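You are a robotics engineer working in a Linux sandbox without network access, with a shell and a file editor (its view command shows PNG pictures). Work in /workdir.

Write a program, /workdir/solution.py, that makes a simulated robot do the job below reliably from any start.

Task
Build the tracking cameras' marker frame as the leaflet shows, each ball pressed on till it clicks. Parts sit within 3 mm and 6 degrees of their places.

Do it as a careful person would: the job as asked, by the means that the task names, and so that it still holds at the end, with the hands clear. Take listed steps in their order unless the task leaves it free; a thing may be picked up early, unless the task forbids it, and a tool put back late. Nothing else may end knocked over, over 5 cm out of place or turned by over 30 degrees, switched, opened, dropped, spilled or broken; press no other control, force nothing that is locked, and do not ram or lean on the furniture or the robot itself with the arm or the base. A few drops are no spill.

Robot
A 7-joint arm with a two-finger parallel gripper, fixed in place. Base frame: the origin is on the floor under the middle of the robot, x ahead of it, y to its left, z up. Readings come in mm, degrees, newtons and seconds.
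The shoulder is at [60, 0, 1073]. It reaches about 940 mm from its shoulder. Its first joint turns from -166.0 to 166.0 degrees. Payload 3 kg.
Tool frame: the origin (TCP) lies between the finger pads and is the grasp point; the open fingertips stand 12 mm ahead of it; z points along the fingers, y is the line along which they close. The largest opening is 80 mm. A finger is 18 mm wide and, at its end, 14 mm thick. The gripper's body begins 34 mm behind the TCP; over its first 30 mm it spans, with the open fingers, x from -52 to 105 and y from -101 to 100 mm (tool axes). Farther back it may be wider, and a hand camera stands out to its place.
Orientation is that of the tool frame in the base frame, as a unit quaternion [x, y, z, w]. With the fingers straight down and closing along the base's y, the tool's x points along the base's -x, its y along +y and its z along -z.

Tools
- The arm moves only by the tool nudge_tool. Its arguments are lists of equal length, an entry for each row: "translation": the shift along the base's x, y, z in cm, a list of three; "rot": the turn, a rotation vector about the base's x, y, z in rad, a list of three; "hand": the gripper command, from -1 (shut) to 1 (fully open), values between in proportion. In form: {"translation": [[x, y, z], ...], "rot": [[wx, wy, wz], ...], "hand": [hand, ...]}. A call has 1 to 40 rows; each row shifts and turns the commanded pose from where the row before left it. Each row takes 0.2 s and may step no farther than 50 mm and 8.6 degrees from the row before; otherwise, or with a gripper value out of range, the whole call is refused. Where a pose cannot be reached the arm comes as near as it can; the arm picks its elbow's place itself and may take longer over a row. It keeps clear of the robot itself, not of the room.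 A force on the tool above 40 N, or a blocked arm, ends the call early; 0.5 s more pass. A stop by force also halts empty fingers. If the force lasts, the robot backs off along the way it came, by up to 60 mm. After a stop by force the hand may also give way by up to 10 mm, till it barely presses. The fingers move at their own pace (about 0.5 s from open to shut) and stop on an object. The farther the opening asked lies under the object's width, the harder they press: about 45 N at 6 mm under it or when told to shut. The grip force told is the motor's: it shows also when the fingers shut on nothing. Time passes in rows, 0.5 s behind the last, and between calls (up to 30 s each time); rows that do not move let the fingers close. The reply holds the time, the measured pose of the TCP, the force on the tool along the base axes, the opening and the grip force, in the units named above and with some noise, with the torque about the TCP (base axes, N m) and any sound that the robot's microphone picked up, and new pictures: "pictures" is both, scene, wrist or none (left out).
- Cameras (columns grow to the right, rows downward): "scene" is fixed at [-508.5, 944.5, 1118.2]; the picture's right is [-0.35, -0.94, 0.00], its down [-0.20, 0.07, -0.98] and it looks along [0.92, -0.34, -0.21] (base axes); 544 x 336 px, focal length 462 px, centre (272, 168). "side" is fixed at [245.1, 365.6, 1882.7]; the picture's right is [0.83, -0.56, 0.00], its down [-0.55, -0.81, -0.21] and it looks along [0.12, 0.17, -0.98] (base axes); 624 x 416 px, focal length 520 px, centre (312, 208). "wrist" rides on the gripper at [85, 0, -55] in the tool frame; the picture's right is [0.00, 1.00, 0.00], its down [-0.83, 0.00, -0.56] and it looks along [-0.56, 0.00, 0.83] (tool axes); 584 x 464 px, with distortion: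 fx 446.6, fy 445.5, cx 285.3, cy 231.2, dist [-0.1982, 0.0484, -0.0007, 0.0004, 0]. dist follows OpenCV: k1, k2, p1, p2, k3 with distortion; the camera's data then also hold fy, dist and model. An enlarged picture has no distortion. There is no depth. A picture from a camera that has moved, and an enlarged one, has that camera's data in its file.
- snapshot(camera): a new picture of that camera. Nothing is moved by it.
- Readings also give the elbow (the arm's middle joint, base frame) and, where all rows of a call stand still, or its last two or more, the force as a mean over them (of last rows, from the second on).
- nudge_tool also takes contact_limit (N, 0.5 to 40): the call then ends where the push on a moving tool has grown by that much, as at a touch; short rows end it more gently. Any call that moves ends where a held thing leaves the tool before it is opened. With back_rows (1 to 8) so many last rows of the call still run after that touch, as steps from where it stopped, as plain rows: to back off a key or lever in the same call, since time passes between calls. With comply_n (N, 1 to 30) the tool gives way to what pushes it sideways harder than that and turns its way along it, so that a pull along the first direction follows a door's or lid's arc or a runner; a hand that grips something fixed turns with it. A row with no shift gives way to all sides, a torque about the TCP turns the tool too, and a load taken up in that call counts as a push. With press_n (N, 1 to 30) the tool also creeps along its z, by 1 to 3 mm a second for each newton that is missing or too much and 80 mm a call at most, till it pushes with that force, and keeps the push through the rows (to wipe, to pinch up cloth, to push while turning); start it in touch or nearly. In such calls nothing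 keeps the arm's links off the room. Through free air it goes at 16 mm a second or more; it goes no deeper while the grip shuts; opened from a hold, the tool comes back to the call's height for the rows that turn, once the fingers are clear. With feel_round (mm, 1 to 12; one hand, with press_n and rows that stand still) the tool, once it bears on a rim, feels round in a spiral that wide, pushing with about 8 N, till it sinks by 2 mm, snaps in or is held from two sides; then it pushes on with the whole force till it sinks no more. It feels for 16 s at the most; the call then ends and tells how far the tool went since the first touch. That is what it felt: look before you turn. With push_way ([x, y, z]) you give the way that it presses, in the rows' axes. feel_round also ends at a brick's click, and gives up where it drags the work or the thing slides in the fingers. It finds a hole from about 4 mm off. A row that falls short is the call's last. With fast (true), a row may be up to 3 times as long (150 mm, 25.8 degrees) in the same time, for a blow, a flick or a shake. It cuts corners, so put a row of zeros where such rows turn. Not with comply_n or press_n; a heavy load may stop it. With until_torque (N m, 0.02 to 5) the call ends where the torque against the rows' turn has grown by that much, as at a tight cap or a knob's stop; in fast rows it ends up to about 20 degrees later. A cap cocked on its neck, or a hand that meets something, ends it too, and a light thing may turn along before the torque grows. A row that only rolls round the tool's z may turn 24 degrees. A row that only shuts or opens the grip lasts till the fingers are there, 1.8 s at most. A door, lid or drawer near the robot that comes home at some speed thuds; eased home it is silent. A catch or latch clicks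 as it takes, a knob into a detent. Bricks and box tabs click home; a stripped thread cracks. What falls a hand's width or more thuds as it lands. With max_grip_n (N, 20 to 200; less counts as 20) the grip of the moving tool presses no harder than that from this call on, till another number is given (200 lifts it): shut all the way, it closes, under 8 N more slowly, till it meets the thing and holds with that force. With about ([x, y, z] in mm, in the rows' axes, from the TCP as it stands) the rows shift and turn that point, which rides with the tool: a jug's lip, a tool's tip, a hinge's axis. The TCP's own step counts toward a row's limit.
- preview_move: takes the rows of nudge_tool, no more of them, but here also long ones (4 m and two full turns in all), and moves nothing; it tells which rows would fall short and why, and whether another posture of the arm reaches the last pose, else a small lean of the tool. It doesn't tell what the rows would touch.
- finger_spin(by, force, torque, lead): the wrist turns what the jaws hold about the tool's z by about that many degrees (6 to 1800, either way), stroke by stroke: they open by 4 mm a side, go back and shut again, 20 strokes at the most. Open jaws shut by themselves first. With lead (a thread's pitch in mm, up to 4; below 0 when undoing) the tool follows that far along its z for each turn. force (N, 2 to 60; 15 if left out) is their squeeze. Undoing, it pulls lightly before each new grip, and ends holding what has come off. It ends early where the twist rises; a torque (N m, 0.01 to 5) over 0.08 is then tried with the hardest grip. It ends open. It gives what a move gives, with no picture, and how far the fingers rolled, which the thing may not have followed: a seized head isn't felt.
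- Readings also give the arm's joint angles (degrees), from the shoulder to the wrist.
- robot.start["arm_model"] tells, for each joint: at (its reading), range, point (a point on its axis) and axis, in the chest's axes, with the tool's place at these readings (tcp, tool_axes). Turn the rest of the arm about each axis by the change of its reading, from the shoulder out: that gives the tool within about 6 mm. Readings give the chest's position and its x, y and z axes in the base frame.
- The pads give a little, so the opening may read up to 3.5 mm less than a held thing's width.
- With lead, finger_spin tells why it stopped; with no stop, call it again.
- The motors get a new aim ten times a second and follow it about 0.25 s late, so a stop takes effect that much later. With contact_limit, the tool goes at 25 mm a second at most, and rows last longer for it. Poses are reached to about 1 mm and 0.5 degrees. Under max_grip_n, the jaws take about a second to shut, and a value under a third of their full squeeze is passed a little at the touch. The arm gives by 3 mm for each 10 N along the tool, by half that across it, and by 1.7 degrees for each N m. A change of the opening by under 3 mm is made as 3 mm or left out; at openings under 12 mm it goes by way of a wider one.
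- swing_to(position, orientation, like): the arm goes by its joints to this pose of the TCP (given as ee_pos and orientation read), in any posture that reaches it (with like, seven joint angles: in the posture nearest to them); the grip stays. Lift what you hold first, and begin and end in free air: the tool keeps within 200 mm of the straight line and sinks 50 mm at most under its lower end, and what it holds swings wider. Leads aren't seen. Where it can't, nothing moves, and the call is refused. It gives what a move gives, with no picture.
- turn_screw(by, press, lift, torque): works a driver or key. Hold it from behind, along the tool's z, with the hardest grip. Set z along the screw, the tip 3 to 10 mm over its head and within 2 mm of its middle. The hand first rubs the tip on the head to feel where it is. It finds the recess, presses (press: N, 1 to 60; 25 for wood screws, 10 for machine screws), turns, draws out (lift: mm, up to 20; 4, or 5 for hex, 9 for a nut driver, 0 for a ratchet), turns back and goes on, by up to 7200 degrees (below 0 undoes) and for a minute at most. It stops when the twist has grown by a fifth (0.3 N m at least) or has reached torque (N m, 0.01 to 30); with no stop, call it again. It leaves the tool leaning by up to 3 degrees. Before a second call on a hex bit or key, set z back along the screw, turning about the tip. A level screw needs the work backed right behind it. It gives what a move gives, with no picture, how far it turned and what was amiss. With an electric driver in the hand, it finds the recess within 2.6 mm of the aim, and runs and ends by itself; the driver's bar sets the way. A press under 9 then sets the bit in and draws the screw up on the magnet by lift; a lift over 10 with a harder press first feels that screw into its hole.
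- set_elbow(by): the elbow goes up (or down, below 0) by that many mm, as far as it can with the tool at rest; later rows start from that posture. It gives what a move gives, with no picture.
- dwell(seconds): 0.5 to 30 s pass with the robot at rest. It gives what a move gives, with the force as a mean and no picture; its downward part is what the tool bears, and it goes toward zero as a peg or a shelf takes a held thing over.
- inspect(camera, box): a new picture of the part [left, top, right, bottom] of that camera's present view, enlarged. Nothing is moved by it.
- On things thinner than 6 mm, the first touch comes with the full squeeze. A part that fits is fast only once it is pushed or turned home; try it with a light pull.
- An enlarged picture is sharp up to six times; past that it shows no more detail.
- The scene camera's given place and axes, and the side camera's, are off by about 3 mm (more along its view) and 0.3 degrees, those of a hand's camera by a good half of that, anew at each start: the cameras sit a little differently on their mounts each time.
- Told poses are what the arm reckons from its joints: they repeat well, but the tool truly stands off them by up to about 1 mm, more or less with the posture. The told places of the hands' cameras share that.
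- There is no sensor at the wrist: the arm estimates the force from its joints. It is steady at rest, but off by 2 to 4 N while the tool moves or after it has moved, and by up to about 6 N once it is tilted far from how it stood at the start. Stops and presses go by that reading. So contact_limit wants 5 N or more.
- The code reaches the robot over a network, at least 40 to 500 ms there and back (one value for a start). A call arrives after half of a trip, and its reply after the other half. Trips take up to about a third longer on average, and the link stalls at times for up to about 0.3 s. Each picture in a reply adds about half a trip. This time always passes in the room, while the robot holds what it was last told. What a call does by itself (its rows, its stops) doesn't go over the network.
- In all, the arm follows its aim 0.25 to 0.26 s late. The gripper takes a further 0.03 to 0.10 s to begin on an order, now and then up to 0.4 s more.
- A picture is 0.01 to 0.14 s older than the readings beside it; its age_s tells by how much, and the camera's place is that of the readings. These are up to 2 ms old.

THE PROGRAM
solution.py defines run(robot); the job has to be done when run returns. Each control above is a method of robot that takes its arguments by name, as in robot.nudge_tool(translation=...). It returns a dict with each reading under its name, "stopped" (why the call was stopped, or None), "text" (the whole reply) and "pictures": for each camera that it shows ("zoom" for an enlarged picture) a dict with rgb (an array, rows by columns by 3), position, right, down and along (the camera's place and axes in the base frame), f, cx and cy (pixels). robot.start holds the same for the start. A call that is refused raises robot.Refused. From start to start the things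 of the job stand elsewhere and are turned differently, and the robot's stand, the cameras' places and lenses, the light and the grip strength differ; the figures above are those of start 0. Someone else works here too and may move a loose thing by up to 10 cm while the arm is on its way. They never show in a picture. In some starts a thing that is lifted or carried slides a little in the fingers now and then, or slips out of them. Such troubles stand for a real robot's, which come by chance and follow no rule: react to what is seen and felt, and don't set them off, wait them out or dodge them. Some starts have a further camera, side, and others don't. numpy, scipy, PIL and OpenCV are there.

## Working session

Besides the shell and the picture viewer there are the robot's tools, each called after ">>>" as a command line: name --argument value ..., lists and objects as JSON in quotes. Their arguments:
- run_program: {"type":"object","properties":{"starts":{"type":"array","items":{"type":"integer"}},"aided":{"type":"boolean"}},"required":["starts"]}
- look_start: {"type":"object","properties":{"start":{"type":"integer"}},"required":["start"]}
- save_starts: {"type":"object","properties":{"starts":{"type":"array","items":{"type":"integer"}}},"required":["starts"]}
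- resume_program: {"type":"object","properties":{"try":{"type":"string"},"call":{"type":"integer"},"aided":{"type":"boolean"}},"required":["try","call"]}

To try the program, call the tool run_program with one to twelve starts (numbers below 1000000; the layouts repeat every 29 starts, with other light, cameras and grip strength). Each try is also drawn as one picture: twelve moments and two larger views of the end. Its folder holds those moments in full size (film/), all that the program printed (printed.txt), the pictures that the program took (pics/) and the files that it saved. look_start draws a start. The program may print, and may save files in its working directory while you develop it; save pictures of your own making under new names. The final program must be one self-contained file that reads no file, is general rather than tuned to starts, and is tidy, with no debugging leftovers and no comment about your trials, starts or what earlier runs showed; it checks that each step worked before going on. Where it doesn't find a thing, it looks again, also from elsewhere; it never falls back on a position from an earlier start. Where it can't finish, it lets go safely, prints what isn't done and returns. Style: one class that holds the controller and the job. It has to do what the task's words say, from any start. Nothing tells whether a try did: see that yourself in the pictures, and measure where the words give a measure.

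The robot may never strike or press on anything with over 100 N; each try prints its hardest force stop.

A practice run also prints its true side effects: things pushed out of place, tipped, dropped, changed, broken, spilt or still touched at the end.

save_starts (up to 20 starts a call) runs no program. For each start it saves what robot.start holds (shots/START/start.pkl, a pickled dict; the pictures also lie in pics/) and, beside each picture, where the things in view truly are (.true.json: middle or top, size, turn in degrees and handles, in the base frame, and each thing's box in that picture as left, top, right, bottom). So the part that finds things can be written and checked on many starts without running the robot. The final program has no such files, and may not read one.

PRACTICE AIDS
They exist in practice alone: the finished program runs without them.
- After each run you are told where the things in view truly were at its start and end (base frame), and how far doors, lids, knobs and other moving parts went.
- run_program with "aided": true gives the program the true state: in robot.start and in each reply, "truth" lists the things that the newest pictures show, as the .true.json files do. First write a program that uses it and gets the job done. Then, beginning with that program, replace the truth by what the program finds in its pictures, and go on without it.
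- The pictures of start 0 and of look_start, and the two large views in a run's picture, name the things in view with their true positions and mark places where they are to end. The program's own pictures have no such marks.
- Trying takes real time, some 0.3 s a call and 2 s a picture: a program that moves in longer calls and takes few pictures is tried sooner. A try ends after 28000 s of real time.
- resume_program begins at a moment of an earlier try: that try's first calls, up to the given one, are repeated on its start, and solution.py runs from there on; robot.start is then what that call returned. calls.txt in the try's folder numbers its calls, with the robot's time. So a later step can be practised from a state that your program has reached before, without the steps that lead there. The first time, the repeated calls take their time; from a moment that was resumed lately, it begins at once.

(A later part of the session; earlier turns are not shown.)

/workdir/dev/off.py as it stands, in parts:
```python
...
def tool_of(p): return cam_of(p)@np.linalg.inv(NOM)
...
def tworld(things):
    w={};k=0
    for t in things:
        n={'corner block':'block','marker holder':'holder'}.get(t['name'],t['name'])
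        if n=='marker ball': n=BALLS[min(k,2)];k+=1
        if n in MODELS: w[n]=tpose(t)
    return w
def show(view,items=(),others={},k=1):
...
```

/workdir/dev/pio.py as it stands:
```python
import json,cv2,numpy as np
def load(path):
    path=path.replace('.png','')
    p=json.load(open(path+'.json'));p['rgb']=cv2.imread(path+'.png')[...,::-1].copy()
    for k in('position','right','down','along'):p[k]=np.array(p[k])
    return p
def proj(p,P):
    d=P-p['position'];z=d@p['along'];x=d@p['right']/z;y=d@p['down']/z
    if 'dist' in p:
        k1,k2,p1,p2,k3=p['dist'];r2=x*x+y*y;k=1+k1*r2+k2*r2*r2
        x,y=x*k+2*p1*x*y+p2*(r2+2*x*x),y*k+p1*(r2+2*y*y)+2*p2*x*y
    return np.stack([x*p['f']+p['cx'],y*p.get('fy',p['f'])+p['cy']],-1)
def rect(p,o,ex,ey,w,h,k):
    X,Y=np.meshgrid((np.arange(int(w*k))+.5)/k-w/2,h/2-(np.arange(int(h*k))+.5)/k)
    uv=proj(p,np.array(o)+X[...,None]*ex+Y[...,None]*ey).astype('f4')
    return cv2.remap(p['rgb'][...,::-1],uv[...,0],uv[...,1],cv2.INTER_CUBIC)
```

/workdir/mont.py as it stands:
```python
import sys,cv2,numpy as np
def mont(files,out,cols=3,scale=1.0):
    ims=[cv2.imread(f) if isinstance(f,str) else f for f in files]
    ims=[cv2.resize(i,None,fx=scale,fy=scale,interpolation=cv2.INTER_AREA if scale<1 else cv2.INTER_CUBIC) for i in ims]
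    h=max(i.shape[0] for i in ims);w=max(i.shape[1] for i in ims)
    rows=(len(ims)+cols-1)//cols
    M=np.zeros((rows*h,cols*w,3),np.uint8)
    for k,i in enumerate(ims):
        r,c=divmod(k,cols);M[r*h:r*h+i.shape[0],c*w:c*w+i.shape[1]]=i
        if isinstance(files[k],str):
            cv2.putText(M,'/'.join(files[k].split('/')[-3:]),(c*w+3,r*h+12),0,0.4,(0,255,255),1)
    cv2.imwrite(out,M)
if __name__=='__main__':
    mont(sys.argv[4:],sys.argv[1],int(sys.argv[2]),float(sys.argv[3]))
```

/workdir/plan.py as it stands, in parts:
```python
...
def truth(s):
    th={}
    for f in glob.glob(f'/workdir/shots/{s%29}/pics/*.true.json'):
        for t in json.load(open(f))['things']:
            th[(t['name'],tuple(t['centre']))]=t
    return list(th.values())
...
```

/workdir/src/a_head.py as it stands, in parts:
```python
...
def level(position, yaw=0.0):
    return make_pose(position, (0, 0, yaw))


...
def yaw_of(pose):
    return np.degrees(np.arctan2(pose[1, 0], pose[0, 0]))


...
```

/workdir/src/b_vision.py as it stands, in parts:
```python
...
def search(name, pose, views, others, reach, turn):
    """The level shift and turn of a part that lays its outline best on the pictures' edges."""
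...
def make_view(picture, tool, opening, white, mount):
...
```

View /workdir/tmp/a.png

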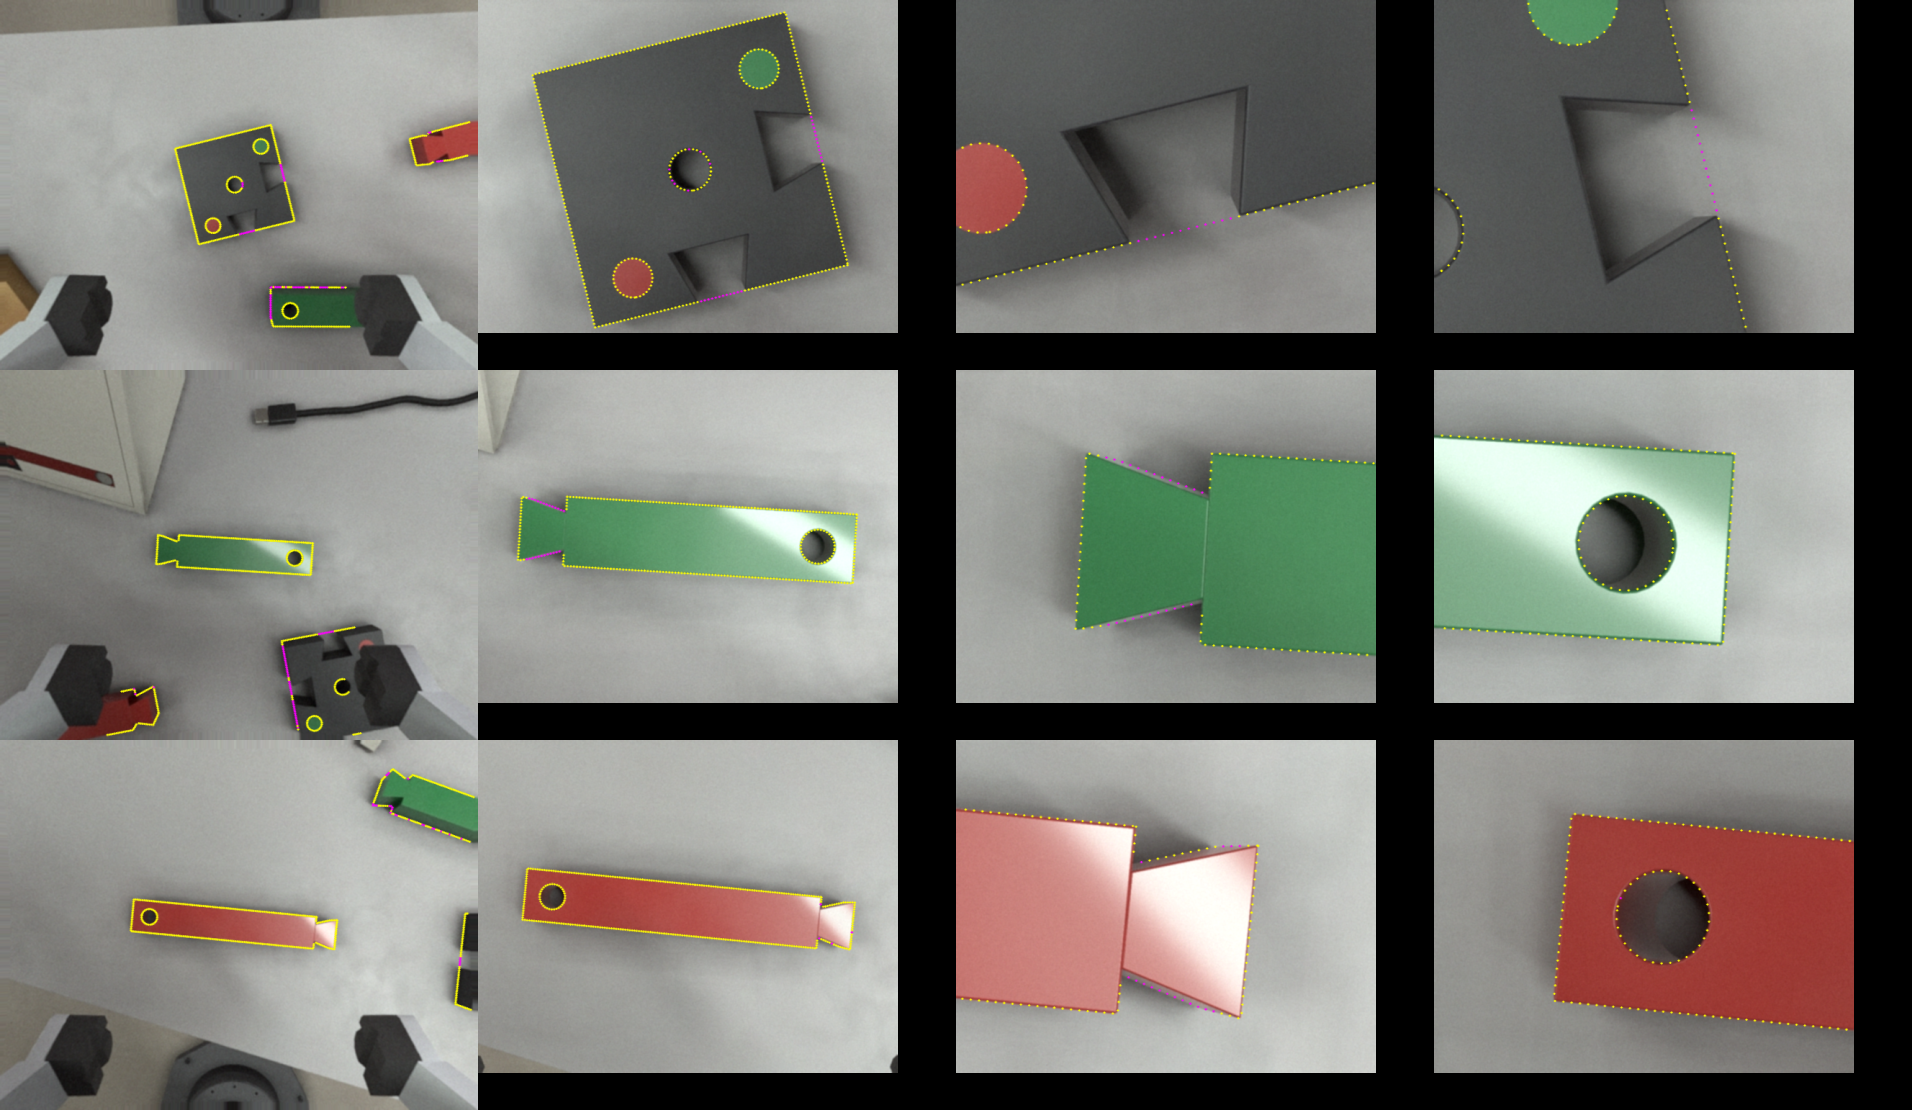

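```bash
cd /workdir/dev; cat > t2.py <<'EOF'
from off import *
D='/workdir/runs/008_start1/pics/'
W=tworld(truth(1));inv=np.linalg.inv
def V(n,op=80,white=np.array([165,150,150],'f4')):
    p=load(glob.glob(D+f'{n:03d}_*.png')[0]);return make_view(p,tool_of(p),op,white,np.eye(4)),tool_of(p)
def rv(P): return Rotation.from_matrix(P[:3,:3]).as_rotvec(degrees=True)
ims=[]
v,T=V(43,25.7);G0=inv(T)@W['red arm'];print('tool',T[:3,3],yaw_of(T))
B=W['block']
for n in (43,45,48,51,53,56):
    v,T=V(n,25.7);P=search('red arm',T@G0,[v],{},4,0);items=[]
    for slack in((5,3,0.05,0,0,2),(5,3,3,1,5,2)):
        Q,s,_=fit('red arm',P,[v],{},slack,pivot=(50,0,15));e=inv(T@G0)@Q
        print(n,'held',e[:3,3],rv(e),round(s,2))
    items.append(('red arm',Q))
    if n>=48:
        B1=search('block',B,[v],{'red arm':Q},6,3)
        for slack in((5,5,0.05,0,0,2),(5,5,3,0,0,2)):
            B2,s,_=fit('block',B1,[v],{'red arm':Q},slack);e=inv(B2)@Q;print('     block',B2[:3,3],round(yaw_of(B2),2),round(s,2),'arm in block',e[:3,3],rv(e))
        items.append(('block',B2))
    ims.append(show(v,items,dict(items)))
v,T=V(69,16.4);P0=level(W['blue post'][:3,3],yaw_of(T));G0=inv(T)@P0;print('tool',T[:3,3],yaw_of(T))
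for n,op in ((63,50),(65,50),(69,16.4),(72,16.4),(73,16.4),(80,16.4),(83,16.4)):
    v,T=V(n,op);S0=P0 if n<69 else T@G0;P=search('blue post',S0,[v],{},4,0)
    for slack in((5,5,0.05,0,0,0),(5,5,3,0,0,0),(5,5,3,1,5,0)):
        Q,s,_=fit('blue post',P,[v],{},slack,pivot=(0,0,90));e=inv(S0)@Q
        print(n,'post',e[:3,3],rv(e),round(s,2))
    ims.append(show(v,[('blue post',Q)]))
v,T=V(100,22.9);nm=min(BALLS,key=lambda b:np.linalg.norm(W[b][:2,3]-T[:2,3]));P0=level(W[nm][:3,3],yaw_of(T));G0=inv(T)@P0;print('tool',T[:3,3],yaw_of(T))
for n,op in ((95,50),(96,50),(100,22.9),(103,22.9),(104,22.9),(107,22.9),(114,22.9)):
    v,T=V(n,op);S0=P0 if n<100 else T@G0;P=search(nm,S0,[v],{},4,0)
    for slack in((5,5,0.05,0,0,0),(5,5,3,0,0,0),(5,5,3,5,5,0)):
        Q,s,_=fit(nm,P,[v],{},slack,pivot=(0,0,17.5));e=inv(S0)@Q
        print(n,'ball',e[:3,3],rv(e),round(s,2))
    ims.append(show(v,[(nm,Q)]))
mont(ims,'/workdir/tmp/a.png',5,0.6)
EOF
python3 t2.py
```

```text
tool [307.11 501.1  790.5 ] -32.89558876710557
43 held [ 1.43 -0.76  0.01] [0.   0.   0.15] 1.0
43 held [ 1.15 -0.8   0.56] [ 0.03 -0.77  0.18] 1.0
45 held [ 1.43 -0.8   0.01] [0.   0.   0.14] 1.0
45 held [ 1.22 -0.81  0.45] [ 0.   -0.87  0.17] 1.0
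48 held [ 1.45 -0.77  0.  ] [-0.   -0.    0.08] 1.0
48 held [ 1.2  -0.81  0.53] [-0.01 -0.98  0.25] 1.0
     block [473.56 378.39 774.01] 56.23 0.89 arm in block [24.74 -0.82 69.72] [-0.37 -1.12  0.29]
     block [473.34 378.3  774.47] 56.23 0.91 arm in block [24.93 -0.95 69.25] [-0.37 -1.12  0.29]
51 held [ 1.33 -0.75  0.  ] [-0.   -0.    0.01] 1.0
51 held [ 1.05 -0.79  0.61] [ 0.09 -0.75  0.13] 1.0
     block [473.46 378.45 774.01] 56.2 0.69 arm in block [24.46  0.37 24.82] [-0.28 -0.77 -0.29]
     block [473.11 378.35 774.48] 56.21 0.91 arm in block [24.74  0.13 24.35] [-0.28 -0.77 -0.3 ]
53 held [ 1.29 -0.76 -0.  ] [0.   0.   0.03] 1.0
53 held [ 1.04 -0.76  0.51] [ 0.15 -0.84  0.1 ] 1.0
     block [474.09 378.35 774.01] 56.14 0.67 arm in block [24.8   0.28 20.14] [-0.18 -1.2  -0.16]
     block [473.39 378.16 774.85] 56.16 0.92 arm in block [25.35 -0.21 19.29] [-0.18 -1.2  -0.18]
56 held [ 1.56 -0.43 -0.02] [ 0.    0.   -0.56] 0.82
56 held [ 0.9  -0.67  1.3 ] [ 0.21 -0.11 -0.07] 1.0
     block [472.06 377.73 774.01] 58.9 0.7 arm in block [26.86  0.53 20.64] [-0.05 -0.66 -2.75]
     block [471.47 377.56 774.74] 58.94 0.94 arm in block [27.31  0.1  19.91] [-0.05 -0.66 -2.79]
tool [743.04 334.45 875.92] 169.89812393189533
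63 post [-1.38  0.06 -0.  ] [ 0.  0. -0.] 1.0
63 post [-2.02  0.03 -1.16] [ 0.  0. -0.] 1.0
63 post [-2.12 -0.08 -1.45] [-0.07 -0.05 -0.  ] 1.0
65 post [-1.44  0.07 -0.01] [ 0.  0. -0.] 0.99
65 post [-1.67  0.07 -0.32] [ 0.  0. -0.] 0.99
65 post [-1.59  0.1  -0.64] [ 0.02 -0.31 -0.  ] 1.0
69 post [-1.54  0.16 -0.  ] [ 0. -0.  0.] 1.0
69 post [-1.94  0.16 -0.77] [ 0. -0.  0.] 1.0
69 post [-2.63  0.48 -1.44] [0.37 0.83 0.  ] 1.0
72 post [-1.51  0.31 -0.  ] [ 0. -0. -0.] 0.9
72 post [-2.68  0.24 -2.12] [ 0. -0. -0.] 0.96
72 post [-1.82  0.41 -1.34] [ 0.23 -1.12  0.  ] 0.99
73 post [-1.54  0.17  0.  ] [ 0. -0.  0.] 1.0
73 post [-1.34  0.17  0.39] [ 0. -0.  0.] 1.0
73 post [-1.13  0.27  0.48] [ 0.2  -0.44  0.  ] 1.0
80 post [-1.43  0.39 -0.  ] [0. 0. 0.] 0.87
80 post [-2.14  0.36 -1.35] [0. 0. 0.] 0.9
80 post [-1.08  0.51 -0.78] [ 0.26 -2.12 -0.  ] 0.95
83 post [-1.28  0.34 -0.  ] [-0. -0.  0.] 0.96
83 post [-1.49  0.36 -0.39] [-0. -0.  0.] 0.97
83 post [-1.36  0.5  -0.23] [ 0.24 -0.04 -0.  ] 1.0
tool [786.54 265.13 815.82] 169.9924549969072
95 ball [-1.06 -0.03  0.  ] [0. 0. 0.] 0.57
95 ball [-0.22 -0.05  1.26] [0. 0. 0.] 0.57
95 ball [-0.17 -0.04  1.24] [ 0.02 -0.38  0.  ] 0.57
96 ball [-1.41 -0.21  0.  ] [0. 0. 0.] 0.54
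96 ball [-0.32 -0.21  1.67] [0. 0. 0.] 0.57
96 ball [-0.08 -0.24  1.77] [-0.1  -0.95 -0.  ] 0.57
100 ball [-2.4  0.4  0. ] [ 0.  0. -0.] 0.56
100 ball [-2.21  0.39  0.19] [ 0.  0. -0.] 0.54
100 ball [-2.18  0.38  0.22] [-0.11 -0.08 -0.  ] 0.56
103 ball [-2.46  0.36  0.  ] [-0. -0. -0.] 0.5
103 ball [-1.71  0.35  0.73] [-0. -0. -0.] 0.53
103 ball [-1.71  0.34  0.66] [-0.04 -0.6   0.  ] 0.53
104 ball [-2.46  0.29  0.  ] [-0. -0. -0.] 0.57
104 ball [-0.94  0.26  1.44] [-0. -0. -0.] 0.59
104 ball [-0.95  0.26  1.4 ] [-0.02 -0.35  0.  ] 0.59
107 ball [-2.48  0.29  0.  ] [ 0. -0.  0.] 0.56
107 ball [-0.98  0.26  1.43] [ 0. -0.  0.] 0.59
107 ball [-0.98  0.27  1.37] [ 0.05 -0.48 -0.  ] 0.59
114 ball [-2.48  0.29  0.  ] [0. 0. 0.] 0.57
114 ball [-1.02  0.27  1.39] [0. 0. 0.] 0.59
114 ball [-1.05  0.27  1.3 ] [ 0.02 -0.43  0.  ] 0.59
```

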